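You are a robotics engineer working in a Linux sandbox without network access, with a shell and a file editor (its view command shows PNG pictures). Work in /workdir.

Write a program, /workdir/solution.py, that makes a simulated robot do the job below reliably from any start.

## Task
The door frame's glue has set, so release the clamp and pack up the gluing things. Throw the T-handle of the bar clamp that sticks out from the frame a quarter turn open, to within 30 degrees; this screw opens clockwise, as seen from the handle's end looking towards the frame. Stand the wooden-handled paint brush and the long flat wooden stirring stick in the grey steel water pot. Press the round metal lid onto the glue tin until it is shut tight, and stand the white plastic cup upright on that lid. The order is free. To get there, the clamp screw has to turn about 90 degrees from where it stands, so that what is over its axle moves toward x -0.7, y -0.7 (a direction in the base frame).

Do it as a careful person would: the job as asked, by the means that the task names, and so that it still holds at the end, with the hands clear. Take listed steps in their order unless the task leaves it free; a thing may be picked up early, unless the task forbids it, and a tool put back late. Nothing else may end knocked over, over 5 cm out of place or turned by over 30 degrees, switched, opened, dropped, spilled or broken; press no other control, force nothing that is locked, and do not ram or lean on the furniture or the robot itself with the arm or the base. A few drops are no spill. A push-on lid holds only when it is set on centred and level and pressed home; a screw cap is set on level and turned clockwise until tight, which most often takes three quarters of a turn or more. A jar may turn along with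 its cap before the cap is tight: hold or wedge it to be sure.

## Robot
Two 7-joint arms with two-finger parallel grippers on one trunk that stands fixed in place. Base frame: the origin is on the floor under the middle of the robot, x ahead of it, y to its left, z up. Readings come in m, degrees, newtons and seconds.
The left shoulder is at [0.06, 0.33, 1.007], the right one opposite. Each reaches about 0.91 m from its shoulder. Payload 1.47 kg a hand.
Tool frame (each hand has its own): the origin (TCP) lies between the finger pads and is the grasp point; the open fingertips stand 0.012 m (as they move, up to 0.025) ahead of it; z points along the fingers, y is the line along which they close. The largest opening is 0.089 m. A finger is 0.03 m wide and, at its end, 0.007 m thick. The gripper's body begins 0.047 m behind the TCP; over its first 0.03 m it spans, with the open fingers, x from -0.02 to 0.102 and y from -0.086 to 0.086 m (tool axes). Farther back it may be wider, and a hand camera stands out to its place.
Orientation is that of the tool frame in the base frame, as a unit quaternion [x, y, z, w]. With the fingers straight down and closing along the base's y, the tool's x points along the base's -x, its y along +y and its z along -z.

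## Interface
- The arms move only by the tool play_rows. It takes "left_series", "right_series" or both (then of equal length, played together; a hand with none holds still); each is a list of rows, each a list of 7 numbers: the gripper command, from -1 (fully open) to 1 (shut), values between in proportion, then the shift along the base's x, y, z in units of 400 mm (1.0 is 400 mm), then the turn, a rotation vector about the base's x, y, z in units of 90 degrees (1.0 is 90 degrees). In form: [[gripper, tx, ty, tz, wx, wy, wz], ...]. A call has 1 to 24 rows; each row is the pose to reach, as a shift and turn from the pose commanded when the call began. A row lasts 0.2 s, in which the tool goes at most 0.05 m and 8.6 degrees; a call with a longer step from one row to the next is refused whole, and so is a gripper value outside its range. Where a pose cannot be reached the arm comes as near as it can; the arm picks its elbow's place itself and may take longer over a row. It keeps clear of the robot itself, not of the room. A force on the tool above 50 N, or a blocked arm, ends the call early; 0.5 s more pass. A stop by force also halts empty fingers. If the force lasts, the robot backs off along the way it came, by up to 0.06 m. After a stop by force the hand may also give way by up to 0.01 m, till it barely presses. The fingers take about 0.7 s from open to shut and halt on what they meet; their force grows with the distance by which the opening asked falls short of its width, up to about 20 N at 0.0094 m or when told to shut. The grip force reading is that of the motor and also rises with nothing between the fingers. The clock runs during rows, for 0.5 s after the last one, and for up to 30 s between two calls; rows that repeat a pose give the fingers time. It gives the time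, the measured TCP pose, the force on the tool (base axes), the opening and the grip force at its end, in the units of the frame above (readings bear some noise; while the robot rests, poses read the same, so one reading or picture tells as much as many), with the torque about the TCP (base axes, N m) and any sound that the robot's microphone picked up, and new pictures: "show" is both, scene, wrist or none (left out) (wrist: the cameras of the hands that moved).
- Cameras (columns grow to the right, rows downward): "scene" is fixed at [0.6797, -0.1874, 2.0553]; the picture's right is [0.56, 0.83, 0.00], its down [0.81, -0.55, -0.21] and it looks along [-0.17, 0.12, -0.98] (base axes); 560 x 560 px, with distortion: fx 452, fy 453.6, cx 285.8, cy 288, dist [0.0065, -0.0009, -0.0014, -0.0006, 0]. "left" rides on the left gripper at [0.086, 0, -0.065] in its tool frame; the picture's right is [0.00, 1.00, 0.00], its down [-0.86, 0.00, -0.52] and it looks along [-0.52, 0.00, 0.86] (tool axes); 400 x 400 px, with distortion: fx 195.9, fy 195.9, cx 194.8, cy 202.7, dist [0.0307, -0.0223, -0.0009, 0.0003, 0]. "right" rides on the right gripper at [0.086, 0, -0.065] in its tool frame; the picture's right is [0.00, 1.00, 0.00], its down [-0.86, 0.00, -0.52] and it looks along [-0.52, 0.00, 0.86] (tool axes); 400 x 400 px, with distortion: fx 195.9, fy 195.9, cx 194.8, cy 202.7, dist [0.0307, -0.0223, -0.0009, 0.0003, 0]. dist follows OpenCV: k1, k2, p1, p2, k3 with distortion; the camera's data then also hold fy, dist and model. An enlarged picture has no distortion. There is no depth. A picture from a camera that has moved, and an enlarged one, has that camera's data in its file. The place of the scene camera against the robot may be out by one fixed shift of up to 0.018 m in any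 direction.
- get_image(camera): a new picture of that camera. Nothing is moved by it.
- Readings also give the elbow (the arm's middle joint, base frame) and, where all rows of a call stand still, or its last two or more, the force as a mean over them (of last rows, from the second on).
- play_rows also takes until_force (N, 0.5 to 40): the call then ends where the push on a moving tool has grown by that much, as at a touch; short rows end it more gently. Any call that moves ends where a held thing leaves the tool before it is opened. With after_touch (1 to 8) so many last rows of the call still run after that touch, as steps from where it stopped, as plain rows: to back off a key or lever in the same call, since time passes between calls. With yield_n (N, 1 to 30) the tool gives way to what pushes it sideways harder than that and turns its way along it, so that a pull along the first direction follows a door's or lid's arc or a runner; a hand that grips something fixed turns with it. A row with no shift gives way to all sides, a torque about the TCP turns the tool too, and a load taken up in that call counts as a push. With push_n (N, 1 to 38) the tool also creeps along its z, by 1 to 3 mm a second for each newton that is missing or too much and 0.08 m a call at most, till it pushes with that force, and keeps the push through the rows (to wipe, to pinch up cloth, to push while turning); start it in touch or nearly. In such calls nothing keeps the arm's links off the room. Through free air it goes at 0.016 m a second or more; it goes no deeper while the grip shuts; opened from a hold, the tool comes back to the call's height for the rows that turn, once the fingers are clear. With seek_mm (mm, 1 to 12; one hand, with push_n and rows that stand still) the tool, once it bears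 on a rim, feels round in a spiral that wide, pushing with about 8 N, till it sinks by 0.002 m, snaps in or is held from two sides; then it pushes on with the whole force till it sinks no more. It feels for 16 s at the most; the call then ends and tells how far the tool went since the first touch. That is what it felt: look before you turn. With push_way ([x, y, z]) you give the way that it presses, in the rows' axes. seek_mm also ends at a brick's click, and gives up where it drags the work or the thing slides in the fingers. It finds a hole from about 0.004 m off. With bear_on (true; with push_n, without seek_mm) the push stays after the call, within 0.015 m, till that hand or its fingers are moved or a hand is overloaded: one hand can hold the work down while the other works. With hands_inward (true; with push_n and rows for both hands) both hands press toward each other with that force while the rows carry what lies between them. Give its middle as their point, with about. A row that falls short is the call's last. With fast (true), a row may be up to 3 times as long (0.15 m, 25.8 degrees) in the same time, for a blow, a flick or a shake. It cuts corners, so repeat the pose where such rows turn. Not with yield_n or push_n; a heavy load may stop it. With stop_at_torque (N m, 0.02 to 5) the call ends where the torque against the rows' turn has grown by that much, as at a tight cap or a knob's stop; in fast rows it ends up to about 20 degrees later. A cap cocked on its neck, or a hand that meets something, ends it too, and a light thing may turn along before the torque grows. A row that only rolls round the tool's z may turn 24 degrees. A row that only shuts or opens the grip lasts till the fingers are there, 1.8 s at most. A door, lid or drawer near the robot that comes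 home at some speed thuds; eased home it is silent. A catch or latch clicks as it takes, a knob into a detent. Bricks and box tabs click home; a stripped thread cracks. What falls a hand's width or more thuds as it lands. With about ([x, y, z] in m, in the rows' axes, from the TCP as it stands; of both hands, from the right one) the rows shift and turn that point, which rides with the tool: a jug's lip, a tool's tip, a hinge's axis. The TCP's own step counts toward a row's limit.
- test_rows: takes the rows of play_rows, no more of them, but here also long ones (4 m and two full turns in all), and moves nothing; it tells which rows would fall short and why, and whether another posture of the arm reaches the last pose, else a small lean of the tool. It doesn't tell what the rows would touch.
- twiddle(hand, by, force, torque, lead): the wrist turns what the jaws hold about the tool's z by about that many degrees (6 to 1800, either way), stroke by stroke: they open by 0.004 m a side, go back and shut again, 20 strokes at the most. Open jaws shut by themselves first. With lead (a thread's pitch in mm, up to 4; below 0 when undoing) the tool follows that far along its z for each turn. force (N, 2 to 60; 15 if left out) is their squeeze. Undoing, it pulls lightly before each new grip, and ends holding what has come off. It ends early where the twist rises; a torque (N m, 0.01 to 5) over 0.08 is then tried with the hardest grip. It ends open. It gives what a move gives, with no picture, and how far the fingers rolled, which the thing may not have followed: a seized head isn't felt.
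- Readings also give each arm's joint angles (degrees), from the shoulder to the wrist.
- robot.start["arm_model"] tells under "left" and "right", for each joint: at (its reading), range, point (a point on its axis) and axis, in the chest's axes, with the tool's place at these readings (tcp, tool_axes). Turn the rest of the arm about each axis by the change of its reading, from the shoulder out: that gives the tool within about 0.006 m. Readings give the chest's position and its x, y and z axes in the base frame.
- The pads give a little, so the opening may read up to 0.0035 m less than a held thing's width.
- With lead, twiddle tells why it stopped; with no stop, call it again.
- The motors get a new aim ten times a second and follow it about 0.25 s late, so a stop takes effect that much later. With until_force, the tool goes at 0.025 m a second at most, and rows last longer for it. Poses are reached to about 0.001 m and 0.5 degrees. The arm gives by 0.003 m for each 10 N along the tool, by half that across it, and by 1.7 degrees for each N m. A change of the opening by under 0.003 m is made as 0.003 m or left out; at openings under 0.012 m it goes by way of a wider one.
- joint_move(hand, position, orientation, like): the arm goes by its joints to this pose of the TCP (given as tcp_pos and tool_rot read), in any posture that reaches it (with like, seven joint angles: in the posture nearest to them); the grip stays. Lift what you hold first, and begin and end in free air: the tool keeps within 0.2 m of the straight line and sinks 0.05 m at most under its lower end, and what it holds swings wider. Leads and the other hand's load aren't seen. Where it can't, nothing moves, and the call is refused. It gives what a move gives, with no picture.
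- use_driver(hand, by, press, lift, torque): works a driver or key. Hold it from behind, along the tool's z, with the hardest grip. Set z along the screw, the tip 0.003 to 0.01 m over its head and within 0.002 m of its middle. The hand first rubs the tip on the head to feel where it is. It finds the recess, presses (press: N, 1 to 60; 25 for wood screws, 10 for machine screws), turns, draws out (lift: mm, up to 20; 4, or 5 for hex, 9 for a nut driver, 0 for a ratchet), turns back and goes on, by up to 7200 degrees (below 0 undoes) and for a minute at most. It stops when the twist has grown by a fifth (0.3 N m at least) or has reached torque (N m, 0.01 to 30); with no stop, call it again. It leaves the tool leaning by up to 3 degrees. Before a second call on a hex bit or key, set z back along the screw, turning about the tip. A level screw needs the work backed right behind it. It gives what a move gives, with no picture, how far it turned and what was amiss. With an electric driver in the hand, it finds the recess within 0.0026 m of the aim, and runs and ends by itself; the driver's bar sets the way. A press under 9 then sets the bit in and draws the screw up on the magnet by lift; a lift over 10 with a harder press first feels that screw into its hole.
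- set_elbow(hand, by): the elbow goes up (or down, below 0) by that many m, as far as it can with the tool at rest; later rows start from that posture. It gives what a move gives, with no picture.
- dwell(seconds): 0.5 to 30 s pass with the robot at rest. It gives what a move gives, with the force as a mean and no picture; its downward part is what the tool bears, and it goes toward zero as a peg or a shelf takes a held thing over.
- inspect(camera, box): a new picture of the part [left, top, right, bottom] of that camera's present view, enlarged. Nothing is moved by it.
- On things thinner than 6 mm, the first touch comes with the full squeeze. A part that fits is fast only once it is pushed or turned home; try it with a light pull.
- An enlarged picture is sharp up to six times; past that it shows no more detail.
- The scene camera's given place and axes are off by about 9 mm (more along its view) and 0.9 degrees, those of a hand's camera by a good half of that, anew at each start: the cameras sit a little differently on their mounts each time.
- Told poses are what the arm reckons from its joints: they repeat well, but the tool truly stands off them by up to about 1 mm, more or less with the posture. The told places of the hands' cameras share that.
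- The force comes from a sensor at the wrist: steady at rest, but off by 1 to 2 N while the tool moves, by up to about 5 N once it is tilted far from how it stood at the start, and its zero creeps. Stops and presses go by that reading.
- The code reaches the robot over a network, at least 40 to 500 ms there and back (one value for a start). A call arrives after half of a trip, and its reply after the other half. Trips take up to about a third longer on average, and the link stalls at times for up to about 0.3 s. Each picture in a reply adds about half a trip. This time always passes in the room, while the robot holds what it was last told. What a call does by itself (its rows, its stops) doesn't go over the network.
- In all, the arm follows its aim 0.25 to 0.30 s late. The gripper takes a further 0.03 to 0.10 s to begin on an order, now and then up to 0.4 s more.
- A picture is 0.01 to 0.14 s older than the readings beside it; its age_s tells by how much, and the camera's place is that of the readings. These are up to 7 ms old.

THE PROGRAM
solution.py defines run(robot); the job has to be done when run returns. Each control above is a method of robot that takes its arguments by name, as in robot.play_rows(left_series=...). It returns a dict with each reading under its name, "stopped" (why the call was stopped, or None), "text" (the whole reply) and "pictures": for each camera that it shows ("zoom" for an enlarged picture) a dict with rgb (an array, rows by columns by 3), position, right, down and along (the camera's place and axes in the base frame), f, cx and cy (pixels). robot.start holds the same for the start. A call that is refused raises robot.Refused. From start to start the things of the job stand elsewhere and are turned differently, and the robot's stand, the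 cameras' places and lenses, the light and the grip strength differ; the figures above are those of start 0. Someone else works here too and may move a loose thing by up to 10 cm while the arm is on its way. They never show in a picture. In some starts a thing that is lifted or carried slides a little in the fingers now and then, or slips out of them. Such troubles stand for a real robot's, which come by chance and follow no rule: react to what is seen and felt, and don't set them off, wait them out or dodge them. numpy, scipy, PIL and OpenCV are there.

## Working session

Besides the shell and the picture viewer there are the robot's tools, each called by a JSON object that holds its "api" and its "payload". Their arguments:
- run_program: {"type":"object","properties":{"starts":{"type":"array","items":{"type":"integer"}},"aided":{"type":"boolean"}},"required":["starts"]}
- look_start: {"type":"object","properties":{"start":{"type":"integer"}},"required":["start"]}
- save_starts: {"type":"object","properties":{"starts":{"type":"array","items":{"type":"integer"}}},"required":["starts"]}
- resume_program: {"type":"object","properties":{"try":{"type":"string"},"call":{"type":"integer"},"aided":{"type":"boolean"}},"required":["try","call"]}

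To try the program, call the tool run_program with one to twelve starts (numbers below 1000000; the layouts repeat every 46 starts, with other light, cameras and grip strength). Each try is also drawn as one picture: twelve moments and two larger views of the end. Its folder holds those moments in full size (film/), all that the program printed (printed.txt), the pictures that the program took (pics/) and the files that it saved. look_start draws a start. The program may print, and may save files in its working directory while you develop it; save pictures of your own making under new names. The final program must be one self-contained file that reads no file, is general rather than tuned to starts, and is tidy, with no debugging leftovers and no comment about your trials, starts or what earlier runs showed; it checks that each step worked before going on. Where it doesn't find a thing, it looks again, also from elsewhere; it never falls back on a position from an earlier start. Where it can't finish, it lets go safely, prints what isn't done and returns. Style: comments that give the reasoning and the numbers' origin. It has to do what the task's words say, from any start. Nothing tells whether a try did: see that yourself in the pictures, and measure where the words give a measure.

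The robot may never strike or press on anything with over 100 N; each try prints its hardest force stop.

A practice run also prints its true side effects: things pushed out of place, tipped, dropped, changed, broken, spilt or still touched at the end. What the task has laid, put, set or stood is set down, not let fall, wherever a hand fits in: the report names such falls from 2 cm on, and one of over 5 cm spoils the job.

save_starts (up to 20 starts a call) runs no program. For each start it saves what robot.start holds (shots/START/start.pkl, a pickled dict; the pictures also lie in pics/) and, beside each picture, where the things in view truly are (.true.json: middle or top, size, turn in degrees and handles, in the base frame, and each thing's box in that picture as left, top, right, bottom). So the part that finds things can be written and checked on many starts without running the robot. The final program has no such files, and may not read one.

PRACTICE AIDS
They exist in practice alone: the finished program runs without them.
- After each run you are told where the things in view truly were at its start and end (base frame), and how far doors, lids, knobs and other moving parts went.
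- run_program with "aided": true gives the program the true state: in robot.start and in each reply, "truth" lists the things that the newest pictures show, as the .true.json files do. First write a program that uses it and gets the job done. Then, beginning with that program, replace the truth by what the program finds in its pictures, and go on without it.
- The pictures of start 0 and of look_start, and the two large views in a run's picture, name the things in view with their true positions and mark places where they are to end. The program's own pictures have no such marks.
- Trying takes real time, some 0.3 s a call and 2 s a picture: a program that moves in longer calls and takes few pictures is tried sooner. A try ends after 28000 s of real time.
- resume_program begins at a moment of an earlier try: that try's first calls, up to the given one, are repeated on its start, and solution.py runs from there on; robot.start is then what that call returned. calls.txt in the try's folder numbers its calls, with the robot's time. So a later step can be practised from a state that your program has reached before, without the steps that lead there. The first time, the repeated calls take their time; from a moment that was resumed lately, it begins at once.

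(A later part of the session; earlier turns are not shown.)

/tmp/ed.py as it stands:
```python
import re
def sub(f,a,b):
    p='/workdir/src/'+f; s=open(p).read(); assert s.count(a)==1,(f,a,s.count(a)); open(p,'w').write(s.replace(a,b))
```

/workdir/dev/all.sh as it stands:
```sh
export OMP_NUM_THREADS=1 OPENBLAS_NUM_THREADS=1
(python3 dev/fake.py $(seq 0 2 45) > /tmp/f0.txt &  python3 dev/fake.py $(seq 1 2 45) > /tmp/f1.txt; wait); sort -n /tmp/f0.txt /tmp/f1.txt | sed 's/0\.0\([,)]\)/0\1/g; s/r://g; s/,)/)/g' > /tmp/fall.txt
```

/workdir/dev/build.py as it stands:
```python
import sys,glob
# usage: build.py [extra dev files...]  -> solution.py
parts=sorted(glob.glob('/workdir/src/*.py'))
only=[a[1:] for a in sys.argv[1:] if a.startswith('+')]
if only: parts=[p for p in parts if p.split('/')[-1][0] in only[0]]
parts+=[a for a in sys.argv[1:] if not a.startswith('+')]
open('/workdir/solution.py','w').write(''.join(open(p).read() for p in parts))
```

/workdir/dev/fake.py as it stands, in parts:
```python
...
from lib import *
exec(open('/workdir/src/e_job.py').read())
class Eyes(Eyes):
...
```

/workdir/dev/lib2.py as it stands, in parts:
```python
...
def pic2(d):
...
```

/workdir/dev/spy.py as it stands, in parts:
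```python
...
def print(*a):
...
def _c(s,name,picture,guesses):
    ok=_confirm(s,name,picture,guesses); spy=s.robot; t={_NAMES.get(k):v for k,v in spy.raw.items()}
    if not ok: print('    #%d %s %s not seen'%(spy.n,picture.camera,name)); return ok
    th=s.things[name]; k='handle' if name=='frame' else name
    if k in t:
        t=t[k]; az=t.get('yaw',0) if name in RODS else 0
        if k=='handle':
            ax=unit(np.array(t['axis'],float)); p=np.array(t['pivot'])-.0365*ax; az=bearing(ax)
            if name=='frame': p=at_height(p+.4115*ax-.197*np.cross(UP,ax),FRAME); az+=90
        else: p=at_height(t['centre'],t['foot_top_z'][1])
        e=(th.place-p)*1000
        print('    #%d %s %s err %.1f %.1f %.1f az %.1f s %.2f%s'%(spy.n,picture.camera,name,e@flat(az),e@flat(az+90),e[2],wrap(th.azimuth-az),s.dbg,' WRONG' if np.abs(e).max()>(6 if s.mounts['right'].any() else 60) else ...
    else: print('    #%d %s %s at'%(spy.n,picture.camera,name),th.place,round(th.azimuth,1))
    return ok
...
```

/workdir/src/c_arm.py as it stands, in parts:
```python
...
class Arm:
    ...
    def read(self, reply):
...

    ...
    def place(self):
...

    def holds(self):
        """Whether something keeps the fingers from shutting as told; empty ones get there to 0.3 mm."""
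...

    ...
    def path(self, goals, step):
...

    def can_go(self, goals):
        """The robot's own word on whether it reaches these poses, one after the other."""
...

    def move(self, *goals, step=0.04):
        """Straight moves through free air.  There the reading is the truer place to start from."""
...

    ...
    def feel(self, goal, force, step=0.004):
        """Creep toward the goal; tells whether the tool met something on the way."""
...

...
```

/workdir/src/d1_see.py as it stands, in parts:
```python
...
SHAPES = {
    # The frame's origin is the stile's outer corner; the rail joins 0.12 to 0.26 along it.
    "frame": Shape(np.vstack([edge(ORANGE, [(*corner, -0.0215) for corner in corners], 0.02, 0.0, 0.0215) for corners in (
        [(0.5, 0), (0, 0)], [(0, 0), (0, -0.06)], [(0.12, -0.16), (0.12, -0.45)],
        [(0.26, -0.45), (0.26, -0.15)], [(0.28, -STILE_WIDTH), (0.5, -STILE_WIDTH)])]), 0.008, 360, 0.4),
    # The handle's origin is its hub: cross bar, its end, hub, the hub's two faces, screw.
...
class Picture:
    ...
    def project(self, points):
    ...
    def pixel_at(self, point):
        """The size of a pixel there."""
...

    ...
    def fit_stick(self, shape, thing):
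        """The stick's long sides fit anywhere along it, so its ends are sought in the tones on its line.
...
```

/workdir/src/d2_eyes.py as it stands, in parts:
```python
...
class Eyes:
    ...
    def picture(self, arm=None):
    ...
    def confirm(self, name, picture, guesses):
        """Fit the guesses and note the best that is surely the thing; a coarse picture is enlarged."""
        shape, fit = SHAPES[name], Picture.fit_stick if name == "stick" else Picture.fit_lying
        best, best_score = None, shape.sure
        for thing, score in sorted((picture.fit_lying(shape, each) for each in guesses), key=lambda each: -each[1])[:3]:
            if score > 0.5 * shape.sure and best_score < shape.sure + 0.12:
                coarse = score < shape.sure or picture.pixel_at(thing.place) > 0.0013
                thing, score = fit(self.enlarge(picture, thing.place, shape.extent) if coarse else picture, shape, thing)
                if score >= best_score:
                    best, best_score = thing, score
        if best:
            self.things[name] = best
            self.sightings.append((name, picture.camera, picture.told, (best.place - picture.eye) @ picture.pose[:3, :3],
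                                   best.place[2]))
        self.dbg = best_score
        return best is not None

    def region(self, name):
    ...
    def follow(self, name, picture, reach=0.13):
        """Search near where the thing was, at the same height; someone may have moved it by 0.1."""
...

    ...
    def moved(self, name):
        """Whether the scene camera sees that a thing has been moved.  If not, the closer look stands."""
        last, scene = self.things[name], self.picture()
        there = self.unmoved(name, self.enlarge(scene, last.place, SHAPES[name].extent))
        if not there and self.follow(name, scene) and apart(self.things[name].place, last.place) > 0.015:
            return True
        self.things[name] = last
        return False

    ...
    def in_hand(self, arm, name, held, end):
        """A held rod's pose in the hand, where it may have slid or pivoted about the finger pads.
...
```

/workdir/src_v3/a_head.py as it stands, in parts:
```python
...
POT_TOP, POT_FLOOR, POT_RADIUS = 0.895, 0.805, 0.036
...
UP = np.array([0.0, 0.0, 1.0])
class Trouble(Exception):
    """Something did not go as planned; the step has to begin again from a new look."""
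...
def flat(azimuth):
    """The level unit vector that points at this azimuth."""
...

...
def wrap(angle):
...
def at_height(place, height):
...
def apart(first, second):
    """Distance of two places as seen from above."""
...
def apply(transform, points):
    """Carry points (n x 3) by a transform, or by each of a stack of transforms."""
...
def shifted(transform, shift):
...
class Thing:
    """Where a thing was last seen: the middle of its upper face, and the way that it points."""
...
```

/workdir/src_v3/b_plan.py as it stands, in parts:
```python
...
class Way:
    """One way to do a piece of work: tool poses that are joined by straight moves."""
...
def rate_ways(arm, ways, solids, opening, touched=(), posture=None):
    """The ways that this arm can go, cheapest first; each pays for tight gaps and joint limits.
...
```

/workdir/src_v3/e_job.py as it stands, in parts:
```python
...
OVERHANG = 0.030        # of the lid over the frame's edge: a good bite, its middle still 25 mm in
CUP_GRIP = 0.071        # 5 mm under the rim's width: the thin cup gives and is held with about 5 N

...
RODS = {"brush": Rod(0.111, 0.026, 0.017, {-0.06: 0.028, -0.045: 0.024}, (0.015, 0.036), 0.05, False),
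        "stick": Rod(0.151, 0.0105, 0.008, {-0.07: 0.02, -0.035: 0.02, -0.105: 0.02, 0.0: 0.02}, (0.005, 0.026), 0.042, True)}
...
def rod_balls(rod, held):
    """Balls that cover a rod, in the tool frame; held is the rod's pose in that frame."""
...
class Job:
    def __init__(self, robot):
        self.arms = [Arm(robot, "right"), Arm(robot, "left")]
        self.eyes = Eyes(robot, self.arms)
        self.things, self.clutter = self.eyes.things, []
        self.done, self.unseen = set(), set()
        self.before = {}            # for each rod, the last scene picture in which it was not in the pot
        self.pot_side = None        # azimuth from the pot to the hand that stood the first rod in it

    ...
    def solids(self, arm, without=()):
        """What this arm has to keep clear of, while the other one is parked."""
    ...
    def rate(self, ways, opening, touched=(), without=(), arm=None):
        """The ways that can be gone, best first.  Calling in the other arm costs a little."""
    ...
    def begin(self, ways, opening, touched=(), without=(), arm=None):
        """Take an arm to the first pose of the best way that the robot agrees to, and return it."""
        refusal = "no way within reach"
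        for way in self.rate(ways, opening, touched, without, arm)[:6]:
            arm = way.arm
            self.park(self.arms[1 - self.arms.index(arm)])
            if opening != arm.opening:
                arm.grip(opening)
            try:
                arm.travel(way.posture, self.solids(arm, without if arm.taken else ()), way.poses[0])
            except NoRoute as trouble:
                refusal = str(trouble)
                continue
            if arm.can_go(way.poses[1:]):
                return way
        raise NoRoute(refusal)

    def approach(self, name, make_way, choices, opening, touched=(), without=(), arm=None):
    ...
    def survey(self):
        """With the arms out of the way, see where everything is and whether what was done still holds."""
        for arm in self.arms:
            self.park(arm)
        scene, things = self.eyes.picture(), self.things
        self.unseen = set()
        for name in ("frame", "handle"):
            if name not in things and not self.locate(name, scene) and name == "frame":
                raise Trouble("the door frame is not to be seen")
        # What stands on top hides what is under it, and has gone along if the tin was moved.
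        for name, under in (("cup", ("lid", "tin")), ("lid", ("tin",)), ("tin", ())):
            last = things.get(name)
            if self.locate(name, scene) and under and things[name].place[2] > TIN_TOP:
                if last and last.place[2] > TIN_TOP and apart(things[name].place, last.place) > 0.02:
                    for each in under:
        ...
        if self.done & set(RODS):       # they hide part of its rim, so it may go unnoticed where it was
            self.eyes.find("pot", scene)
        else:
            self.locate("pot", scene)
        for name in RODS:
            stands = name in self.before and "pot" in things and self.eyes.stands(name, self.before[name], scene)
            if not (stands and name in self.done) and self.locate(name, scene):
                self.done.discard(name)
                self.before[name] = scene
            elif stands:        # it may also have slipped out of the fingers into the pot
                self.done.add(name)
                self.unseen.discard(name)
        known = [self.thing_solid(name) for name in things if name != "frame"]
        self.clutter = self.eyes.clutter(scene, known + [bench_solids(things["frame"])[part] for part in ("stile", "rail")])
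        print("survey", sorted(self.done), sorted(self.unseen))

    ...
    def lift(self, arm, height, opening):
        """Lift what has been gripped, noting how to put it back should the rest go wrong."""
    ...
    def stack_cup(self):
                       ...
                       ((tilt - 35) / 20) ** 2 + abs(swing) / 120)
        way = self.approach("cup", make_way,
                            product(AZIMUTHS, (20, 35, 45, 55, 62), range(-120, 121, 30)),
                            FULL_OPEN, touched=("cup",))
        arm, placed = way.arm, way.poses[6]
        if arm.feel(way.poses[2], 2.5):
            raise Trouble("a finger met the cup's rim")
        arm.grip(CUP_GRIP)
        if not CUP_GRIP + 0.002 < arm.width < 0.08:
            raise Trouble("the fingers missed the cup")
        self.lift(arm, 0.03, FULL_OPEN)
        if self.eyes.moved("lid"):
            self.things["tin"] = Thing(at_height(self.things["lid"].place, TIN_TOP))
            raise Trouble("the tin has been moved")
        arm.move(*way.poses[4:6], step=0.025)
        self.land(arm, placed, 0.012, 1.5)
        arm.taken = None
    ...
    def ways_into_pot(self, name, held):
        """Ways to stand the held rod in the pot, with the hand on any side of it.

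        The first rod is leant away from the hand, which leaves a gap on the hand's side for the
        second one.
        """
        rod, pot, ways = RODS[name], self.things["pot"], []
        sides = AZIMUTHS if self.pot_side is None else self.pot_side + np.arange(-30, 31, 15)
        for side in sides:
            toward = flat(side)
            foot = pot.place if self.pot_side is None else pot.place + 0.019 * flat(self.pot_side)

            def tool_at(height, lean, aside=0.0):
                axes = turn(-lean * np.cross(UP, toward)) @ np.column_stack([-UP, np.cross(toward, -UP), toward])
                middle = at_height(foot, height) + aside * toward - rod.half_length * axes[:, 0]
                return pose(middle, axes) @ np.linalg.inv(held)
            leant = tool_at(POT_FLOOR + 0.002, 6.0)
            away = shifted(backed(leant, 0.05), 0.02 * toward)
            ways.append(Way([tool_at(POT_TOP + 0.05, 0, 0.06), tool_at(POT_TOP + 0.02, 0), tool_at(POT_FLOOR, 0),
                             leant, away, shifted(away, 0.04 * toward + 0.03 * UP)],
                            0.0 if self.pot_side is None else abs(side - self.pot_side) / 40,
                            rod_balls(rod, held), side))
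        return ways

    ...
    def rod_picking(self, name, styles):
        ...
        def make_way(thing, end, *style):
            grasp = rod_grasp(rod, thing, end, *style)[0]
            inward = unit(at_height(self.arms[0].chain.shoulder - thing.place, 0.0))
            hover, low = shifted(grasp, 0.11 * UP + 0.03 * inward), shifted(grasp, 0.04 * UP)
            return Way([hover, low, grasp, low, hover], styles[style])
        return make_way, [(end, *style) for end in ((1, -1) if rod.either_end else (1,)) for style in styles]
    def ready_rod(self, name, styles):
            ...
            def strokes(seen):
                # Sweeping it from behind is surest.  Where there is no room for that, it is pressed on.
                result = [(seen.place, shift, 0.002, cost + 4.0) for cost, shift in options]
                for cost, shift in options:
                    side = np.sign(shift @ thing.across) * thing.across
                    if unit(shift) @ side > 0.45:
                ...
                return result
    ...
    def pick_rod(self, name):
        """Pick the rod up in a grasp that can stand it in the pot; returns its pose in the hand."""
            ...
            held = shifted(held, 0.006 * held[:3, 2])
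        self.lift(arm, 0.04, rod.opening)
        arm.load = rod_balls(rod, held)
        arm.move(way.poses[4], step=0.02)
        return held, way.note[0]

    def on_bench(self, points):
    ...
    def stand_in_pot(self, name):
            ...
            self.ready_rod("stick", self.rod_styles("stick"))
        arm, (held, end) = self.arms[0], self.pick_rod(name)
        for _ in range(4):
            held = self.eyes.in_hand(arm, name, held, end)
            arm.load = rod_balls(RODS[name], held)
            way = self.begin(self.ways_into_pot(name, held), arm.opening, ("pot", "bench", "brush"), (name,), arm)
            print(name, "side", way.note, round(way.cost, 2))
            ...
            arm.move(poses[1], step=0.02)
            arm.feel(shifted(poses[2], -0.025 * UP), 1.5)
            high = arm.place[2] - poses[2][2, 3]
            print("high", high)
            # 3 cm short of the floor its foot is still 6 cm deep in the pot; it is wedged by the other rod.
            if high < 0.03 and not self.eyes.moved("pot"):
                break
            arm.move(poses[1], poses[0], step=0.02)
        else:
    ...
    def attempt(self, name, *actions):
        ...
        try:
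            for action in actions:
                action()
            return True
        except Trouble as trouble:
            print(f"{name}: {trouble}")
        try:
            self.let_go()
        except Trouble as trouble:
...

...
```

```bash
cd /workdir; cat > /tmp/e2.py <<'E'
exec(open('/tmp/ed.py').read())
sub('d2_eyes.py','''        """Fit the guesses and note the best that is surely the thing; a coarse picture is enlarged."""''',
'''        """Fit the guesses and note the best that is surely the thing; gives its score, or else 0.

        A coarse picture is enlarged for this.
        """''')
sub('d2_eyes.py','''        self.dbg = best_score
        return best is not None
''','''        return best_score if best else 0.0
''')
sub('d2_eyes.py','''        if not there and self.follow(name, scene) and apart(self.things[name].place, last.place) > 0.015:
            return True''','''        # Where the arm hides it, the tin's lower rim can pass for a lid, but scores under 0.6.
        if not there and self.follow(name, scene) > 0.66 and apart(self.things[name].place, last.place) > 0.015:
            return True''')
# before pictures
sub('e_job.py','''        self.before = {}            # for each rod, the last scene picture in which it was not in the pot
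''','''        self.scene = None           # the last survey's picture
        self.before = {}            # for each rod that has left its place, the picture from before that
        self.begun, self.failed = [], []        # first poses of the ways begun in this step, and of failed ones
''')
sub('e_job.py','''        scene, things = self.eyes.picture(), self.things
        self.unseen = set()
''','''        scene, things = self.eyes.picture(), self.things
        self.scene, self.unseen = scene, set()
''')
sub('e_job.py','''                self.before[name] = scene
''','''                self.before.pop(name, None)
''')
sub('e_job.py','''        refusal = "no way within reach"
        for way in self.rate(ways, opening, touched, without, arm)[:6]:
''','''        def cost(way):      # to come again from within 0.1 m and about 25 degrees of a failure costs more
            return way.cost + sum(np.abs((way.poses[0] - each) * [1, 1, 1, 4]).max() < 0.4 for each in self.failed)

        refusal = "no way within reach"
        for way in sorted(self.rate(ways, opening, touched, without, arm), key=cost)[:6]:
''')
sub('e_job.py','''            if arm.can_go(way.poses[1:]):
                return way
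''','''            if arm.can_go(way.poses[1:]):
                self.begun.append(way.poses[0])
                return way
''')
sub('e_job.py','''        try:
            for action in actions:
                action()
            return True
        except Trouble as trouble:
            print(f"{name}: {trouble}")
''','''        self.begun = []
        try:
            for action in actions:
                action()
            return True
        except Trouble as trouble:
            print(f"{name}: {trouble}")
        self.failed += self.begun[-1:]
''')
sub('e_job.py','''        if not CUP_GRIP + 0.002 < arm.width < 0.08:''','''        if not arm.holds() or arm.width > 0.08:''')
sub('e_job.py','held with about 5 N','held with about 8 N')
sub('e_job.py','''                # Sweeping it from behind is surest.''','''                if apart(seen.place, thing.place) > 0.02:
                    raise Trouble(f"the {name} has been moved")
                # Sweeping it from behind is surest.''')
sub('e_job.py','''        self.lift(arm, 0.04, rod.opening)
        arm.load = rod_balls(rod, held)
        arm.move(way.poses[4], step=0.02)
        return held, way.note[0]
''','''        self.before[name] = self.scene
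        self.lift(arm, 0.04, rod.opening)
        arm.load = rod_balls(rod, held)
        # It rises straight up unless the arm is too stretched for that, or a tall thing stands close by.
        exits = [Way([arm.pose, shifted(arm.pose, 0.07 * UP + aside)], 10 * np.linalg.norm(aside), arm.load)
                 for aside in [np.zeros(3)] + [0.03 * flat(azimuth) for azimuth in range(0, 360, 45)]]
        exits = rate_ways(arm, exits, self.solids(arm, (name,)), arm.width, posture=arm.posture) or exits
        arm.move(exits[0].poses[1], step=0.02)
        return held, way.note[0]
''')
sub('e_job.py','''            return Way([hover, low, grasp, low, hover], styles[style])''','''            return Way([hover, low, grasp], styles[style])''')
sub('e_job.py','''tool_at(POT_TOP + 0.05, 0, 0.06), tool_at(POT_TOP + 0.02, 0),''','''tool_at(POT_TOP + 0.055, 0, 0.06), tool_at(POT_TOP + 0.035, 0),''')
sub('e_job.py','''            arm.feel(shifted(poses[2], -0.025 * UP), 1.5)
            high = arm.place[2] - poses[2][2, 3]
            print("high", high)
            # 3 cm short of the floor its foot is still 6 cm deep in the pot; it is wedged by the other rod.
            if high < 0.03 and not self.eyes.moved("pot"):
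                break
''','''            arm.feel(shifted(poses[2], -0.035 * UP), 1.5)
            high = arm.place[2] - poses[2][2, 3]
            # The bench feels like the pot's floor, so it is seen to that the rod has not been turned aside.
            foot = apply(arm.pose @ self.eyes.in_hand(arm, name, held, end), np.array([[rod.half_length, 0, 0]]))[0]
            print("high", high, "foot", apart(foot, self.things["pot"].place))
            inside = apart(foot, self.things["pot"].place) < POT_RADIUS + 0.005 and not self.eyes.moved("pot")
            # 3 cm short of the floor its foot is still 6 cm deep in the pot; it is wedged by the other rod.
            if inside and high < 0.03:
                break
''')
sub('e_job.py','''        arm, (held, end) = self.arms[0], self.pick_rod(name)
''','''        rod, arm, (held, end) = RODS[name], self.arms[0], self.pick_rod(name)
''')
sub('e_job.py','''            arm.load = rod_balls(RODS[name], held)
            way = self.begin(self.ways_into_pot''','''            arm.load = rod_balls(rod, held)
            way = self.begin(self.ways_into_pot''')
E
python3 /tmp/e2.py; sed -i 's/wrap(th.azimuth-az),s.dbg,/wrap(th.azimuth-az),ok,/' dev/spy.py; grep -n "dbg" src/*.py dev/*.py | grep -v "^dev/x_" | head -20
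cat > /tmp/t1.py <<'E'
import sys; sys.path.insert(0,'/workdir/dev')
from lib2 import *
# stick fits from bad guesses, in all logged pictures where the stick lies
def one(f):
    d=P(f); t=d['all'].get('stirring stick')
    if not t or t['centre'][2]>0.806 or 'in_hand' in f or not d['mounts']['right'].any(): return None
    p=pic2(d); th=Thing(at_height(t['centre'],0.808),t['yaw'])
    px=p.project(th.place+np.array([[-.13],[.13]])*th.along)
    if (px<0).any() or (px>p.size).any() or p.pixel_at(th.place)>0.0013: return None
    rng=np.random.default_rng(abs(hash(f))%1000); out=[]
    for k in range(2):
        g0=Thing(th.place+rng.uniform(-.06,.06)*th.along+rng.normal()*.001*th.across,th.azimuth+180*rng.integers(2)+rng.normal()*.5)
        g,s=p.fit_stick(SHAPES['stick'],g0); e=(g.place-th.place)*1000
        out.append((f[14:],s,e@th.along,e@th.across,wrap(g.azimuth-th.azimuth)))
    return out
with Pool(2) as pool: R=[x for r in pool.map(one,G('020_*/L*.pkl')) if r for x in r]
a=np.array([r[1:] for r in R]); print(len(a),'score',np.percentile(a[:,0],[1,10,50]),'along',np.percentile(np.abs(a[:,1]),[50,90,99,100]),'flip',(np.abs(a[:,3])>90).sum())
for r in R:
    if abs(r[2])>7 or r[1]<0.7: print(r[0],np.round(r[1:],2))
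E
OMP_NUM_THREADS=1 python3 /tmp/t1.py
```

```text
src/d2_eyes.py:172:        self.dbg = [round(each[best][1], 2) for each in fits]
src/d2_eyes.py:214:        self.dbg = scores.max()
dev/spy.py:57:    a=_bar(s,arm); print('    bar',a,s.dbg,arm.side,'true',s.robot.raw.get('clamp screw',{}).get('now')); return a
dev/spy.py:61:    r=_st(s,name,*a); print("    stands",name,r if name in s.robot.job.done else "True(na) %s"%r,round(float(getattr(s,"dbg",0)),2)); return r
dev/t2.py:7:    return '%s tilt %d ok %d %.2f err %.1f %.1f az %.1f t %.1f'%(f.split('_start')[1][:12],t['tilt'],ok,E.dbg,e@T['stick'].along,e@T['stick'].across,wrap(th.azimuth-T['stick'].azimuth),time.time()-t0)
dev/t_more.py:21:            if best is None or max(E.dbg)>max(best[1]): best=h2,E.dbg
dev/t_more.py:22:        h2,dbg=best; true_h=None; W=a.pose@h2; e=h[:3,:3].T@(h2[:3,3]-ct)*1000; e0=h[:3,:3].T@(h[:3,3]-ct)*1000
dev/t_more.py:30:        out.append('%s %s g%.3f p%d prior %s fit %s tilt %.1f(%.1f) true %.1f s %.2f'%(f.split('_start')[1][:7],n,g,p,e0.round(0),e.round(1),np.degrees(np.arccos(W[2,2])),np.degrees(np.arccos((a.pose@h)[2,2])),t['tilt'],max(dbg)))
dev/t_rest.py:15:            out.append('%s %.2f %s'%(n[0],E.dbg[0],E.dbg[1] if E.dbg[0]>.4 else '')+(' T(%.0f,%.0f)'%(bearing(np.array(t['centre'])-pot)%360,t['tilt']) if t['centre'][2]>.85 else ''))
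dev/t_stands.py:11:            o.append('%s%s %.2f f%d'%(n[0],'UP' if t['centre'][2]>.85 else '',E.dbg,f))
402 score [0.    0.858 0.968] along [  0.985   2.982 340.564 356.617] flip 12
020_start109/L063_right_picture_bar_angle.pkl [   0.   -336.94    0.58    0.  ]
020_start109/L063_right_picture_bar_angle.pkl [  0.   356.62  -2.22 179.45]
020_start109/L070_right_picture_bar_angle.pkl [   0.   -339.57    1.15   -0.36]
020_start109/L070_right_picture_bar_angle.pkl [   0.    297.01    0.23 -179.76]
020_start111/L056_right_picture_bar_angle.pkl [   0.   -340.57    0.49   -0.16]
020_start111/L056_right_picture_bar_angle.pkl [  0.   251.27  -1.04 179.81]
020_start111/L063_right_picture_bar_angle.pkl [  0.   351.33  -0.95 179.8 ]
020_start111/L063_right_picture_bar_angle.pkl [  0.   337.79  -1.4  179.69]
020_start113/L063_right_picture_bar_angle.pkl [   0.   -319.07    2.91  179.37]
020_start113/L063_right_picture_bar_angle.pkl [   0.   -256.39   -2.02    0.59]
020_start113/L070_right_picture_bar_angle.pkl [   0.    322.08    3.95 -179.33]
020_start113/L070_right_picture_bar_angle.pkl [  0.   287.24  -2.74 179.41]
020_start93/L177_right_picture_look.pkl [  0.83 -15.87  -3.28  -0.37]
020_start93/L177_right_picture_look.pkl [  0.83 -16.55  -3.28  -0.36]
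020_start93/L209_right_picture_look.pkl [ 0.85  9.31 -0.53 -0.11]
020_start94/L093_right_picture_look.pkl [ 0.34  1.67 -0.77 -0.34]
020_start94/L093_right_picture_look.pkl [ 0.36  1.59 -0.59 -0.4 ]
020_start95/L063_right_picture_bar_angle.pkl [  0.   342.66  -1.66 179.8 ]
020_start95/L063_right_picture_bar_angle.pkl [   0.   -306.72   -1.17   -0.17]
020_start95/L070_right_picture_bar_angle.pkl [  0.   354.13  -3.08 179.44]
020_start95/L070_right_picture_bar_angle.pkl [   0.    295.9     2.41 -179.57]
020_start95/L096_right_picture_look.pkl [ 0.3   0.33 -0.9   0.33]
020_start95/L096_right_picture_look.pkl [ 0.3   0.49 -4.04 -0.2 ]
020_start95/L107_right_picture_look.pkl [ 0.33  2.03  1.71 -0.7 ]
020_start95/L107_right_picture_look.pkl [ 0.32 -0.62 -4.37  0.08]
020_start95/L176_right_picture_look.pkl [  0.84  22.36  -3.04 179.69]
020_start95/L245_right_picture_look.pkl [ 0.84 31.48  0.51 -0.27]
```

```bash
cd /workdir; bash dev/all.sh; grep -c " ok " /tmp/fall.txt; grep -v " ok " /tmp/fall.txt; grep DRAG /tmp/fall.txt | cut -c1-60,100-260; python3 dev/build.py dev/spy.py
```

```text
46
4 ok 9s 2998 cal5 2.0(30,-15,90) 0.8(0,0,15) 0.3(0,0,15) 0.50) DRAG-stick 3.5(6,-90,30) brush 2.9(1,-0.06,15) 0.6(80) stick 3.0(-1,-0.07,0) 0.9(80)
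5 ok 9s 2906 cal5 1.6(10,15,-90) 0.5(0,20,0) 0.0(0,20,0) 0.5) DRAG-stick 2.5(7,-90,30) brush 2.3(1,-0.06,30) 0.6(240) stick 2.4(-1,-0.04,15) 0.6(240)
6 ok 10s 2755 cal5 2.0(30,-15,90) 0.7(0,20,15) 0.3(0,20,15) 35,0) DRAG-stick 3.1(7,75,30) brush 3.8(1,-0.06,15) 0.5(280) stick 1.6(1,-0.07,15) 0.5(280)
7 ok 9s 3017 cal5 2.1(30,-15,90) 0.7(0,20,15) 0.3(0,20,15) 0,0) DRAG-stick 11.3(7,-75,55) brush 2.3(1,-0.04,15) 0.6(260) stick 4.3(1,-0.1,30) 0.9(245)
8 ok 8s 2749 cal5 2.0(30,-15,90) 0.7(0,20,15) 0.3(0,20,15) 0,0) brush DRAG-brush 7.2(0,105,0) 1.5(1,-0.06,15) 0.4(300) stick 1.0(-1,-0.07,30) 0.5(300)
9 ok 9s 2949 cal5 0.9(30,0,-90) 0.7(0,20,15) 0.3(0,20,15) 0.0) DRAG-stick 6.2(2,105,15) brush 0.7(1,-0.06,30) 0.4(240) stick 1.1(-1,-0.07,30) 0.4(240)
12 ok 9s 2880 cal5 2.1(30,-15,90) 0.7(0,20,15) 0.3(0,20,15) 35,0) brush DRAG-brush 4.1(5,-105,15) 2.2(1,-0.06,15) 0.6(260) stick 1.9(-1,-0.07,15) 0.8(245)
16 ok 9s 2834 cal5 0.9(30,0,-90) 0.7(0,20,15) 0.3(0,20,15) 0,0) DRAG-stick 8.0(7,-75,45) brush 2.7(1,-0.04,15) 1.0(260) stick 2.5(-1,-0.07,30) 0.6(260)
19 ok 9s 2732 cal5 2.0(30,-15,90) 0.7(0,20,15) 0.3(0,20,15) 5,0) brush DRAG-brush 1.7(7,75,15) 0.9(1,-0.06,15) 0.4(260) stick 1.6(-1,-0.07,30) 0.8(245)
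20 ok 10s 3304 cal5 2.1(30,-15,90) 0.7(0,0,15) 0.3(0,0,15) 0,0) brush DRAG-brush 4.9(2,-105,0) DRAG-brush 2.7(6,-90,0) 3.2(1,-0.06,15) 0.7(100) stick 2.9(-1,-0.04,0) 0.8(100)
22 ok 8s 2889 cal5 0.9(30,0,-90) 0.7(0,20,15) 0.3(0,20,15) 0,-30) brush DRAG-brush 4.3(6,-105,15) 3.6(1,-0.06,0) 1.6(240) stick 1.6(1,-0.07,15) 0.5(240)
24 ok 9s 2990 cal5 2.0(30,-15,90) 0.4(0,20,0) 0.0(0,20,0) 0.,0) brush 1.8(1,-0.06,30) 0.4(60) stick DRAG-stick 3.2(9,-105,15) 2.3(-1,-0.07,15) 0.6(60)
27 ok 8s 2934 cal5 0.9(30,0,-90) 0.7(0,20,15) 0.3(0,20,15) 0,0) brush DRAG-brush 3.4(3,-105,0) 3.1(1,-0.06,15) 0.6(280) stick 3.1(1,-0.04,15) 0.6(280)
28 ok 9s 2811 cal5 2.1(30,-15,90) 0.9(0,0,0) 0.1(0,0,0) 0.6() DRAG-stick 2.7(7,90,30) brush 0.8(1,-0.06,30) 0.5(280) stick 1.8(1,-0.07,15) 0.5(280)
31 ok 10s 2974 cal5 2.0(30,-15,90) 0.8(0,340,15) 0.3(0,340,120,35,0) DRAG-stick 2.0(7,-105,30) brush 0.8(1,-0.06,30) 0.5(100) stick 1.2(-1,-0.07,30) 0.6(100)
32 ok 9s 2969 cal5 2.1(30,-15,90) 0.7(0,20,15) 0.3(0,20,15) 5,0) DRAG-stick 3.4(4,90,30) brush 1.2(1,-0.06,30) 0.7(120) stick 3.7(1,-0.07,0) 1.0(120)
34 ok 9s 2832 cal5 0.6(30,0,-90) 0.5(0,320,0) 0.0(0,320,0) 00) brush DRAG-brush 7.7(6,105,15) DRAG-brush 7.8(2,-75,45) 3.5(1,-0.04,15) 0.5(0) stick 1.0(-1,-0.07,30) 0.4(0)
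36 ok 10s 2958 cal5 2.0(30,-15,90) 0.7(0,20,15) 0.3(0,20,15),35,0) DRAG-stick 10.3(3,-90,30) DRAG-stick 7.0(0,-90,15) brush 0.8(1,-0.06,30) 0.3(120) stick 2.8(-1,-0.07,30) 0.7(120)
40 ok 10s 2940 cal5 2.0(30,-15,90) 0.7(0,20,15) 0.3(0,20,15),35,0) brush DRAG-brush 5.6(7,-105,0) DRAG-brush 2.9(2,-105,0) 3.4(1,-0.06,15) 0.5(300) stick 2.5(1,-0.07,0) 0.7(300)
45 ok 9s 2886 cal5 2.1(30,-15,90) 0.7(0,20,15) 0.3(0,20,15) 5,0) brush DRAG-brush 2.7(7,105,0) 1.7(1,-0.06,15) 0.5(260) stick 1.1(1,-0.07,30) 0.5(260)
```

{"api": "run_program", "payload": {"starts": [105,107,109,111,161,162,163,164,165,166,167,168], "aided": true}}

```text
start 105: the program ran to its end; ended at 345 s after 270 calls; force stops 0; side effects: none; picture: runs/022_start105/film.png
truly, at the start (base frame, m): clamp screw middle [0.627, -0.172, 0.824], turned to -0.0 degrees (shut -5400.0, open 1980.0); paint brush middle [0.045, -0.806, 0.808], turned 92.0 degrees; brush water pot middle [0.149, -0.512, 0.847], turned -107.0 degrees; glue tin middle [0.202, -0.65, 0.869], turned -10.0 degrees; stirring stick middle [0.335, -0.917, 0.804], turned -133.0 degrees; glue cup middle [0.48, -0.721, 0.838], turned -24.0 degrees; tin lid middle [0.46, -0.58, 0.847], turned 0.0 degrees
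truly, at the end (base frame, m): clamp screw middle [0.627, -0.173, 0.824], turned to 89.8 degrees (shut -5400.0, open 1980.0); paint brush middle [0.128, -0.511, 0.908], turned -4.0 degrees; brush water pot middle [0.149, -0.512, 0.847], turned -107.0 degrees; glue tin middle [0.202, -0.65, 0.869], turned -10.0 degrees; stirring stick middle [0.128, -0.511, 0.948], turned 0.0 degrees; glue cup middle [0.202, -0.651, 0.98], turned -23.0 degrees; tin lid middle [0.202, -0.65, 0.938], turned -42.0 degrees; tape measure middle [0.02, -0.58, 0.833], turned 40.0 degrees; cotton rag middle [-0.198, -0.638, 0.801], its own corners [[-0.297, -0.773, 0.801], [-0.063, -0.729, 0.801], [-0.103, -0.511, 0.801], [-0.336, -0.555, 0.801]], 100% lying open; red pencil middle [-0.033, -0.787, 0.803], turned 70.0 degrees
truly, parts that move: clamp screw turns from -5400 (shut) to 1980 (open) degrees: -0 at the start, -0 to 89.8 on the way, 89.8 at the end; clamp jaw slides from -60 (shut) to 22 (open) mm: -0 at the start, -0 to 1 on the way, 1 at the end

start 107: the program ran to its end; ended at 359 s after 287 calls; force stops 0; side effects: none; picture: runs/022_start107/film.png
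truly, at the start (base frame, m): clamp screw middle [0.353, 0.039, 0.824], turned to -0.0 degrees (shut -5400.0, open 1980.0); paint brush middle [0.486, -0.673, 0.808], turned 70.0 degrees; brush water pot middle [0.264, -0.588, 0.847], turned 8.0 degrees; glue tin middle [0.403, -0.475, 0.869], turned 50.0 degrees; stirring stick middle [0.742, -0.712, 0.804], turned -91.0 degrees; glue cup middle [0.639, -0.471, 0.838], turned -175.0 degrees; tin lid middle [0.523, -0.368, 0.847], turned 45.0 degrees; clamp jaw middle [0.537, -0.146, 0.784], slid to -0.0 (shut -0.06, open 0.022)
truly, at the end (base frame, m): clamp screw middle [0.354, 0.038, 0.824], turned to 88.6 degrees (shut -5400.0, open 1980.0); paint brush middle [0.243, -0.59, 0.908], turned 5.0 degrees; brush water pot middle [0.264, -0.588, 0.847], turned 8.0 degrees; glue tin middle [0.403, -0.476, 0.869], turned 50.0 degrees; stirring stick middle [0.245, -0.551, 0.941], turned -45.0 degrees; glue cup middle [0.403, -0.477, 0.98], turned -172.0 degrees; tin lid middle [0.403, -0.476, 0.938], turned 5.0 degrees; tape measure middle [0.212, -0.679, 0.833], turned 85.0 degrees
truly, parts that move: clamp screw turns from -5400 (shut) to 1980 (open) degrees: -0 at the start, -0 to 88.6 on the way, 88.6 at the end; clamp jaw slides from -60 (shut) to 22 (open) mm: -0 at the start, -0 to 1 on the way, 1 at the end
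cup: the cup is not where it was

start 109: the program ran to its end; ended at 316 s after 273 calls; force stops 0; side effects: none; picture: runs/022_start109/film.png
truly, at the start (base frame, m): clamp screw middle [0.495, 0.322, 0.824], turned to -0.0 degrees (shut -5400.0, open 1980.0); paint brush middle [0.573, -0.361, 0.808], turned 135.0 degrees; brush water pot middle [0.507, -0.412, 0.847], turned -141.0 degrees; glue tin middle [0.542, -0.163, 0.869], turned 155.0 degrees; stirring stick middle [0.809, -0.488, 0.804], turned 170.0 degrees; glue cup middle [0.887, -0.315, 0.838], turned 127.0 degrees; tin lid middle [0.665, -0.085, 0.847], turned 45.0 degrees; tape measure middle [0.354, -0.396, 0.833], turned 85.0 degrees
truly, at the end (base frame, m): clamp screw middle [0.496, 0.321, 0.824], turned to 90.4 degrees (shut -5400.0, open 1980.0); paint brush middle [0.508, -0.392, 0.908], turned -92.0 degrees; brush water pot middle [0.507, -0.413, 0.847], turned -141.0 degrees; glue tin middle [0.541, -0.163, 0.869], turned 155.0 degrees; stirring stick middle [0.503, -0.394, 0.949], turned 91.0 degrees; glue cup middle [0.542, -0.162, 0.98], turned 129.0 degrees; tin lid middle [0.541, -0.163, 0.938], turned 45.0 degrees
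truly, parts that move: clamp screw turns from -5400 (shut) to 1980 (open) degrees: -0 at the start, -0 to 90.4 on the way, 90.4 at the end; clamp jaw slides from -60 (shut) to 22 (open) mm: -0 at the start, -0 to 1 on the way, 1 at the end

start 111: the program ran to its end; ended at 442 s after 292 calls; force stops 0; side effects: none; picture: runs/022_start111/film.png
truly, at the start (base frame, m): clamp screw middle [0.495, 0.322, 0.824], turned to -0.0 degrees (shut -5400.0, open 1980.0); paint brush middle [0.682, -0.556, 0.808], turned -152.0 degrees; brush water pot middle [0.514, -0.472, 0.847], turned 157.0 degrees; glue tin middle [0.455, -0.221, 0.869], turned 117.0 degrees; stirring stick middle [0.774, -0.333, 0.804], turned 121.0 degrees; glue cup middle [0.909, -0.299, 0.838], turned -174.0 degrees; tin lid middle [0.665, -0.085, 0.847], turned 45.0 degrees; tape measure middle [0.354, -0.396, 0.833], turned 85.0 degrees
truly, at the end (base frame, m): clamp screw middle [0.496, 0.321, 0.824], turned to 91.7 degrees (shut -5400.0, open 1980.0); paint brush middle [0.501, -0.488, 0.91], turned 55.0 degrees; brush water pot middle [0.513, -0.472, 0.847], turned 158.0 degrees; glue tin middle [0.455, -0.221, 0.869], turned 117.0 degrees; stirring stick middle [0.539, -0.505, 0.943], turned -66.0 degrees; glue cup middle [0.456, -0.222, 0.98], turned -175.0 degrees; tin lid middle [0.455, -0.221, 0.938], turned 46.0 degrees
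truly, parts that move: clamp screw turns from -5400 (shut) to 1980 (open) degrees: -0 at the start, -0 to 91.7 on the way, 91.7 at the end; clamp jaw slides from -60 (shut) to 22 (open) mm: -0 at the start, -0 to 1 on the way, 1 at the end

start 161: the program ran to its end; ended at 350 s after 267 calls; force stops 0; side effects: none; picture: runs/022_start161/film.png
truly, at the start (base frame, m): clamp screw middle [0.53, 0.286, 0.824], turned to -0.0 degrees (shut -5400.0, open 1980.0); paint brush middle [0.592, -0.488, 0.808], turned 140.0 degrees; brush water pot middle [0.467, -0.354, 0.847], turned 45.0 degrees; glue tin middle [0.544, -0.253, 0.869], turned 23.0 degrees; stirring stick middle [0.812, -0.55, 0.804], turned 123.0 degrees; glue cup middle [0.87, -0.281, 0.838], turned 152.0 degrees; tin lid middle [0.7, -0.12, 0.847], turned 45.0 degrees; tape measure middle [0.389, -0.431, 0.833], turned 85.0 degrees; red pencil middle [0.498, -0.615, 0.803], turned 115.0 degrees; cotton rag middle [0.275, -0.627, 0.801], its own corners [[0.301, -0.792, 0.801], [0.435, -0.595, 0.801], [0.253, -0.469, 0.801], [0.119, -0.666, 0.801]], 100% lying open
truly, at the end (base frame, m): clamp screw middle [0.531, 0.286, 0.824], turned to 88.4 degrees (shut -5400.0, open 1980.0); paint brush middle [0.464, -0.333, 0.908], turned -83.0 degrees; brush water pot middle [0.467, -0.354, 0.847], turned 45.0 degrees; glue tin middle [0.544, -0.253, 0.869], turned 23.0 degrees; stirring stick middle [0.428, -0.342, 0.943], turned 143.0 degrees; glue cup middle [0.544, -0.252, 0.98], turned 152.0 degrees; tin lid middle [0.544, -0.253, 0.938], turned 43.0 degrees
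truly, parts that move: clamp screw turns from -5400 (shut) to 1980 (open) degrees: -0 at the start, -0 to 88.4 on the way, 88.4 at the end; clamp jaw slides from -60 (shut) to 22 (open) mm: -0 at the start, -0 to 1 on the way, 1 at the end

start 162: the program ran to its end; ended at 414 s after 287 calls; force stops 0; side effects: none; picture: runs/022_start162/film.png
truly, at the start (base frame, m): clamp screw middle [0.46, 0.286, 0.824], turned to -0.0 degrees (shut -5400.0, open 1980.0); paint brush middle [0.537, -0.396, 0.808], turned 135.0 degrees; brush water pot middle [0.472, -0.504, 0.847], turned 173.0 degrees; glue tin middle [0.502, -0.248, 0.869], turned 45.0 degrees; stirring stick middle [0.733, -0.343, 0.804], turned 152.0 degrees; glue cup middle [0.843, -0.293, 0.838], turned -135.0 degrees; tin lid middle [0.629, -0.12, 0.847], turned 45.0 degrees; clamp jaw middle [0.643, 0.101, 0.784], slid to -0.0 (shut -0.06, open 0.022); tape measure middle [0.318, -0.431, 0.833], turned 85.0 degrees
truly, at the end (base frame, m): clamp screw middle [0.46, 0.286, 0.824], turned to 89.1 degrees (shut -5400.0, open 1980.0); paint brush middle [0.457, -0.519, 0.908], turned 45.0 degrees; brush water pot middle [0.471, -0.504, 0.847], turned 174.0 degrees; glue tin middle [0.502, -0.248, 0.869], turned 45.0 degrees; stirring stick middle [0.486, -0.542, 0.943], turned -88.0 degrees; glue cup middle [0.504, -0.247, 0.98], turned -135.0 degrees; tin lid middle [0.502, -0.248, 0.938], turned 45.0 degrees; cotton rag middle [0.204, -0.627, 0.801], its own corners [[0.231, -0.792, 0.801], [0.364, -0.595, 0.801], [0.182, -0.469, 0.801], [0.049, -0.666, 0.801]], 100% lying open
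truly, parts that move: clamp screw turns from -5400 (shut) to 1980 (open) degrees: -0 at the start, -0 to 89.1 on the way, 89.1 at the end; clamp jaw slides from -60 (shut) to 22 (open) mm: -0 at the start, -0 to 1 on the way, 1 at the end

start 163: the program ran to its end; ended at 329 s after 260 calls; force stops 0; side effects: none; picture: runs/022_start163/film.png
truly, at the start (base frame, m): clamp screw middle [0.578, -0.172, 0.824], turned to -0.0 degrees (shut -5400.0, open 1980.0); paint brush middle [0.059, -0.739, 0.808], turned 57.0 degrees; brush water pot middle [0.067, -0.54, 0.847], turned -13.0 degrees; glue tin middle [0.257, -0.633, 0.869], turned 8.0 degrees; stirring stick middle [0.263, -0.915, 0.804], turned 65.0 degrees; glue cup middle [0.412, -0.854, 0.838], turned 1.0 degrees; tin lid middle [0.41, -0.58, 0.847], turned 0.0 degrees; clamp jaw middle [0.576, -0.433, 0.784], slid to -0.0 (shut -0.06, open 0.022)
truly, at the end (base frame, m): clamp screw middle [0.577, -0.173, 0.824], turned to 90.1 degrees (shut -5400.0, open 1980.0); paint brush middle [0.064, -0.521, 0.909], turned -80.0 degrees; brush water pot middle [0.067, -0.54, 0.847], turned -13.0 degrees; glue tin middle [0.257, -0.633, 0.869], turned 8.0 degrees; stirring stick middle [0.029, -0.531, 0.944], turned 144.0 degrees; glue cup middle [0.258, -0.634, 0.98], turned 0.0 degrees; tin lid middle [0.257, -0.633, 0.938], turned -20.0 degrees; tape measure middle [-0.03, -0.58, 0.833], turned 40.0 degrees; red pencil middle [-0.083, -0.787, 0.803], turned 70.0 degrees; cotton rag middle [-0.248, -0.638, 0.801], its own corners [[-0.347, -0.773, 0.801], [-0.113, -0.729, 0.801], [-0.153, -0.511, 0.801], [-0.386, -0.555, 0.801]], 100% lying open
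truly, parts that move: clamp screw turns from -5400 (shut) to 1980 (open) degrees: -0 at the start, -0 to 90.1 on the way, 90.1 at the end; clamp jaw slides from -60 (shut) to 22 (open) mm: -0 at the start, -0 to 1 on the way, 1 at the end

start 164: the program ran to its end; ended at 317 s after 257 calls; force stops 0; side effects: none; picture: runs/022_start164/film.png
truly, at the start (base frame, m): clamp screw middle [0.495, 0.322, 0.824], turned to -0.0 degrees (shut -5400.0, open 1980.0); paint brush middle [0.539, -0.533, 0.808], turned -34.0 degrees; brush water pot middle [0.397, -0.285, 0.847], turned -60.0 degrees; glue tin middle [0.545, -0.158, 0.869], turned -125.0 degrees; stirring stick middle [0.827, -0.455, 0.804], turned -177.0 degrees; glue cup middle [0.769, -0.241, 0.838], turned -106.0 degrees; tin lid middle [0.665, -0.085, 0.847], turned 45.0 degrees; tape measure middle [0.354, -0.396, 0.833], turned 85.0 degrees; clamp jaw middle [0.678, 0.137, 0.784], slid to -0.0 (shut -0.06, open 0.022)
truly, at the end (base frame, m): clamp screw middle [0.496, 0.321, 0.824], turned to 87.9 degrees (shut -5400.0, open 1980.0); paint brush middle [0.383, -0.271, 0.909], turned -45.0 degrees; brush water pot middle [0.397, -0.285, 0.847], turned -60.0 degrees; glue tin middle [0.545, -0.158, 0.869], turned -125.0 degrees; stirring stick middle [0.361, -0.298, 0.944], turned 177.0 degrees; glue cup middle [0.546, -0.159, 0.98], turned -105.0 degrees; tin lid middle [0.545, -0.158, 0.938], turned 47.0 degrees
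truly, parts that move: clamp screw turns from -5400 (shut) to 1980 (open) degrees: -0 at the start, -0 to 87.9 on the way, 87.9 at the end; clamp jaw slides from -60 (shut) to 22 (open) mm: -0 at the start, -0 to 1 on the way, 1 at the end

start 165: the program ran to its end; ended at 387 s after 291 calls; force stops 0; side effects: none; picture: runs/022_start165/film.png
truly, at the start (base frame, m): clamp screw middle [0.53, 0.286, 0.824], turned to -0.0 degrees (shut -5400.0, open 1980.0); paint brush middle [0.663, -0.453, 0.808], turned 151.0 degrees; brush water pot middle [0.489, -0.343, 0.847], turned 28.0 degrees; glue tin middle [0.573, -0.248, 0.869], turned 45.0 degrees; stirring stick middle [0.823, -0.388, 0.804], turned -42.0 degrees; glue cup middle [0.831, -0.238, 0.838], turned -1.0 degrees; tin lid middle [0.7, -0.12, 0.847], turned 45.0 degrees; tape measure middle [0.389, -0.431, 0.833], turned 85.0 degrees
truly, at the end (base frame, m): clamp screw middle [0.531, 0.286, 0.824], turned to 88.0 degrees (shut -5400.0, open 1980.0); paint brush middle [0.483, -0.323, 0.908], turned -75.0 degrees; brush water pot middle [0.489, -0.343, 0.847], turned 28.0 degrees; glue tin middle [0.573, -0.248, 0.869], turned 45.0 degrees; stirring stick middle [0.523, -0.319, 0.94], turned -128.0 degrees; glue cup middle [0.574, -0.249, 0.98], turned 0.0 degrees; tin lid middle [0.573, -0.248, 0.938], turned 47.0 degrees
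truly, parts that move: clamp screw turns from -5400 (shut) to 1980 (open) degrees: -0 at the start, -0 to 88 on the way, 88 at the end; clamp jaw slides from -60 (shut) to 22 (open) mm: -0 at the start, -0 to 1 on the way, 1 at the end

start 166: the program ran to its end; ended at 381 s after 310 calls; force stops 0; side effects: none; picture: runs/022_start166/film.png
truly, at the start (base frame, m): clamp screw middle [0.495, 0.322, 0.824], turned to -0.0 degrees (shut -5400.0, open 1980.0); paint brush middle [0.548, -0.421, 0.808], turned 63.0 degrees; brush water pot middle [0.46, -0.311, 0.847], turned -114.0 degrees; glue tin middle [0.575, -0.192, 0.869], turned -60.0 degrees; stirring stick middle [0.831, -0.483, 0.804], turned -99.0 degrees; glue cup middle [0.815, -0.19, 0.838], turned 65.0 degrees; tin lid middle [0.665, -0.085, 0.847], turned 45.0 degrees; tape measure middle [0.354, -0.396, 0.833], turned 85.0 degrees
truly, at the end (base frame, m): clamp screw middle [0.496, 0.321, 0.824], turned to 90.3 degrees (shut -5400.0, open 1980.0); paint brush middle [0.46, -0.29, 0.908], turned -90.0 degrees; brush water pot middle [0.46, -0.311, 0.847], turned -114.0 degrees; glue tin middle [0.575, -0.192, 0.869], turned -60.0 degrees; stirring stick middle [0.47, -0.292, 0.948], turned -107.0 degrees; glue cup middle [0.575, -0.19, 0.98], turned 66.0 degrees; tin lid middle [0.575, -0.192, 0.938], turned 44.0 degrees
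truly, parts that move: clamp screw turns from -5400 (shut) to 1980 (open) degrees: -0 at the start, -0 to 90.3 on the way, 90.3 at the end; clamp jaw slides from -60 (shut) to 22 (open) mm: -0 at the start, -0 to 1 on the way, 1 at the end

start 167: the program ran to its end; ended at 305 s after 254 calls; force stops 0; side effects: none; picture: runs/022_start167/film.png
truly, at the start (base frame, m): clamp screw middle [0.495, 0.322, 0.824], turned to -0.0 degrees (shut -5400.0, open 1980.0); paint brush middle [0.654, -0.48, 0.808], turned -160.0 degrees; brush water pot middle [0.544, -0.412, 0.847], turned 53.0 degrees; glue tin middle [0.546, -0.17, 0.869], turned 153.0 degrees; stirring stick middle [0.757, -0.304, 0.804], turned 135.0 degrees; glue cup middle [0.897, -0.301, 0.838], turned 159.0 degrees; tin lid middle [0.665, -0.085, 0.847], turned 45.0 degrees; tape measure middle [0.354, -0.396, 0.833], turned 85.0 degrees
truly, at the end (base frame, m): clamp screw middle [0.496, 0.321, 0.824], turned to 89.0 degrees (shut -5400.0, open 1980.0); paint brush middle [0.547, -0.391, 0.908], turned -98.0 degrees; brush water pot middle [0.544, -0.411, 0.847], turned 53.0 degrees; glue tin middle [0.546, -0.17, 0.869], turned 153.0 degrees; stirring stick middle [0.511, -0.39, 0.944], turned 127.0 degrees; glue cup middle [0.545, -0.169, 0.98], turned 159.0 degrees; tin lid middle [0.546, -0.17, 0.938], turned 48.0 degrees
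truly, parts that move: clamp screw turns from -5400 (shut) to 1980 (open) degrees: -0 at the start, -0 to 89 on the way, 89 at the end; clamp jaw slides from -60 (shut) to 22 (open) mm: -0 at the start, -0 to 1 on the way, 1 at the end

start 168: the program ran to its end; ended at 403 s after 279 calls; force stops 0; side effects: none; picture: runs/022_start168/film.png
truly, at the start (base frame, m): clamp screw middle [0.46, 0.286, 0.824], turned to -0.0 degrees (shut -5400.0, open 1980.0); paint brush middle [0.482, -0.362, 0.808], turned 43.0 degrees; brush water pot middle [0.528, -0.5, 0.847], turned -38.0 degrees; glue tin middle [0.482, -0.175, 0.869], turned 33.0 degrees; stirring stick middle [0.777, -0.449, 0.804], turned 157.0 degrees; glue cup middle [0.735, -0.191, 0.838], turned -159.0 degrees; tin lid middle [0.629, -0.12, 0.847], turned 45.0 degrees; tape measure middle [0.318, -0.431, 0.833], turned 85.0 degrees; clamp jaw middle [0.643, 0.101, 0.784], slid to -0.0 (shut -0.06, open 0.022)
truly, at the end (base frame, m): clamp screw middle [0.46, 0.286, 0.824], turned to 88.8 degrees (shut -5400.0, open 1980.0); paint brush middle [0.538, -0.519, 0.908], turned 117.0 degrees; brush water pot middle [0.528, -0.5, 0.847], turned -37.0 degrees; glue tin middle [0.481, -0.175, 0.869], turned 33.0 degrees; stirring stick middle [0.568, -0.497, 0.943], turned -16.0 degrees; glue cup middle [0.482, -0.174, 0.98], turned -159.0 degrees; tin lid middle [0.481, -0.175, 0.938], turned 46.0 degrees; cotton rag middle [0.204, -0.627, 0.801], its own corners [[0.231, -0.792, 0.801], [0.364, -0.595, 0.801], [0.182, -0.469, 0.801], [0.049, -0.666, 0.801]], 100% lying open
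truly, parts that move: clamp screw turns from -5400 (shut) to 1980 (open) degrees: -0 at the start, -0 to 88.8 on the way, 88.8 at the end; clamp jaw slides from -60 (shut) to 22 (open) mm: -0 at the start, -0 to 1 on the way, 1 at the end
```

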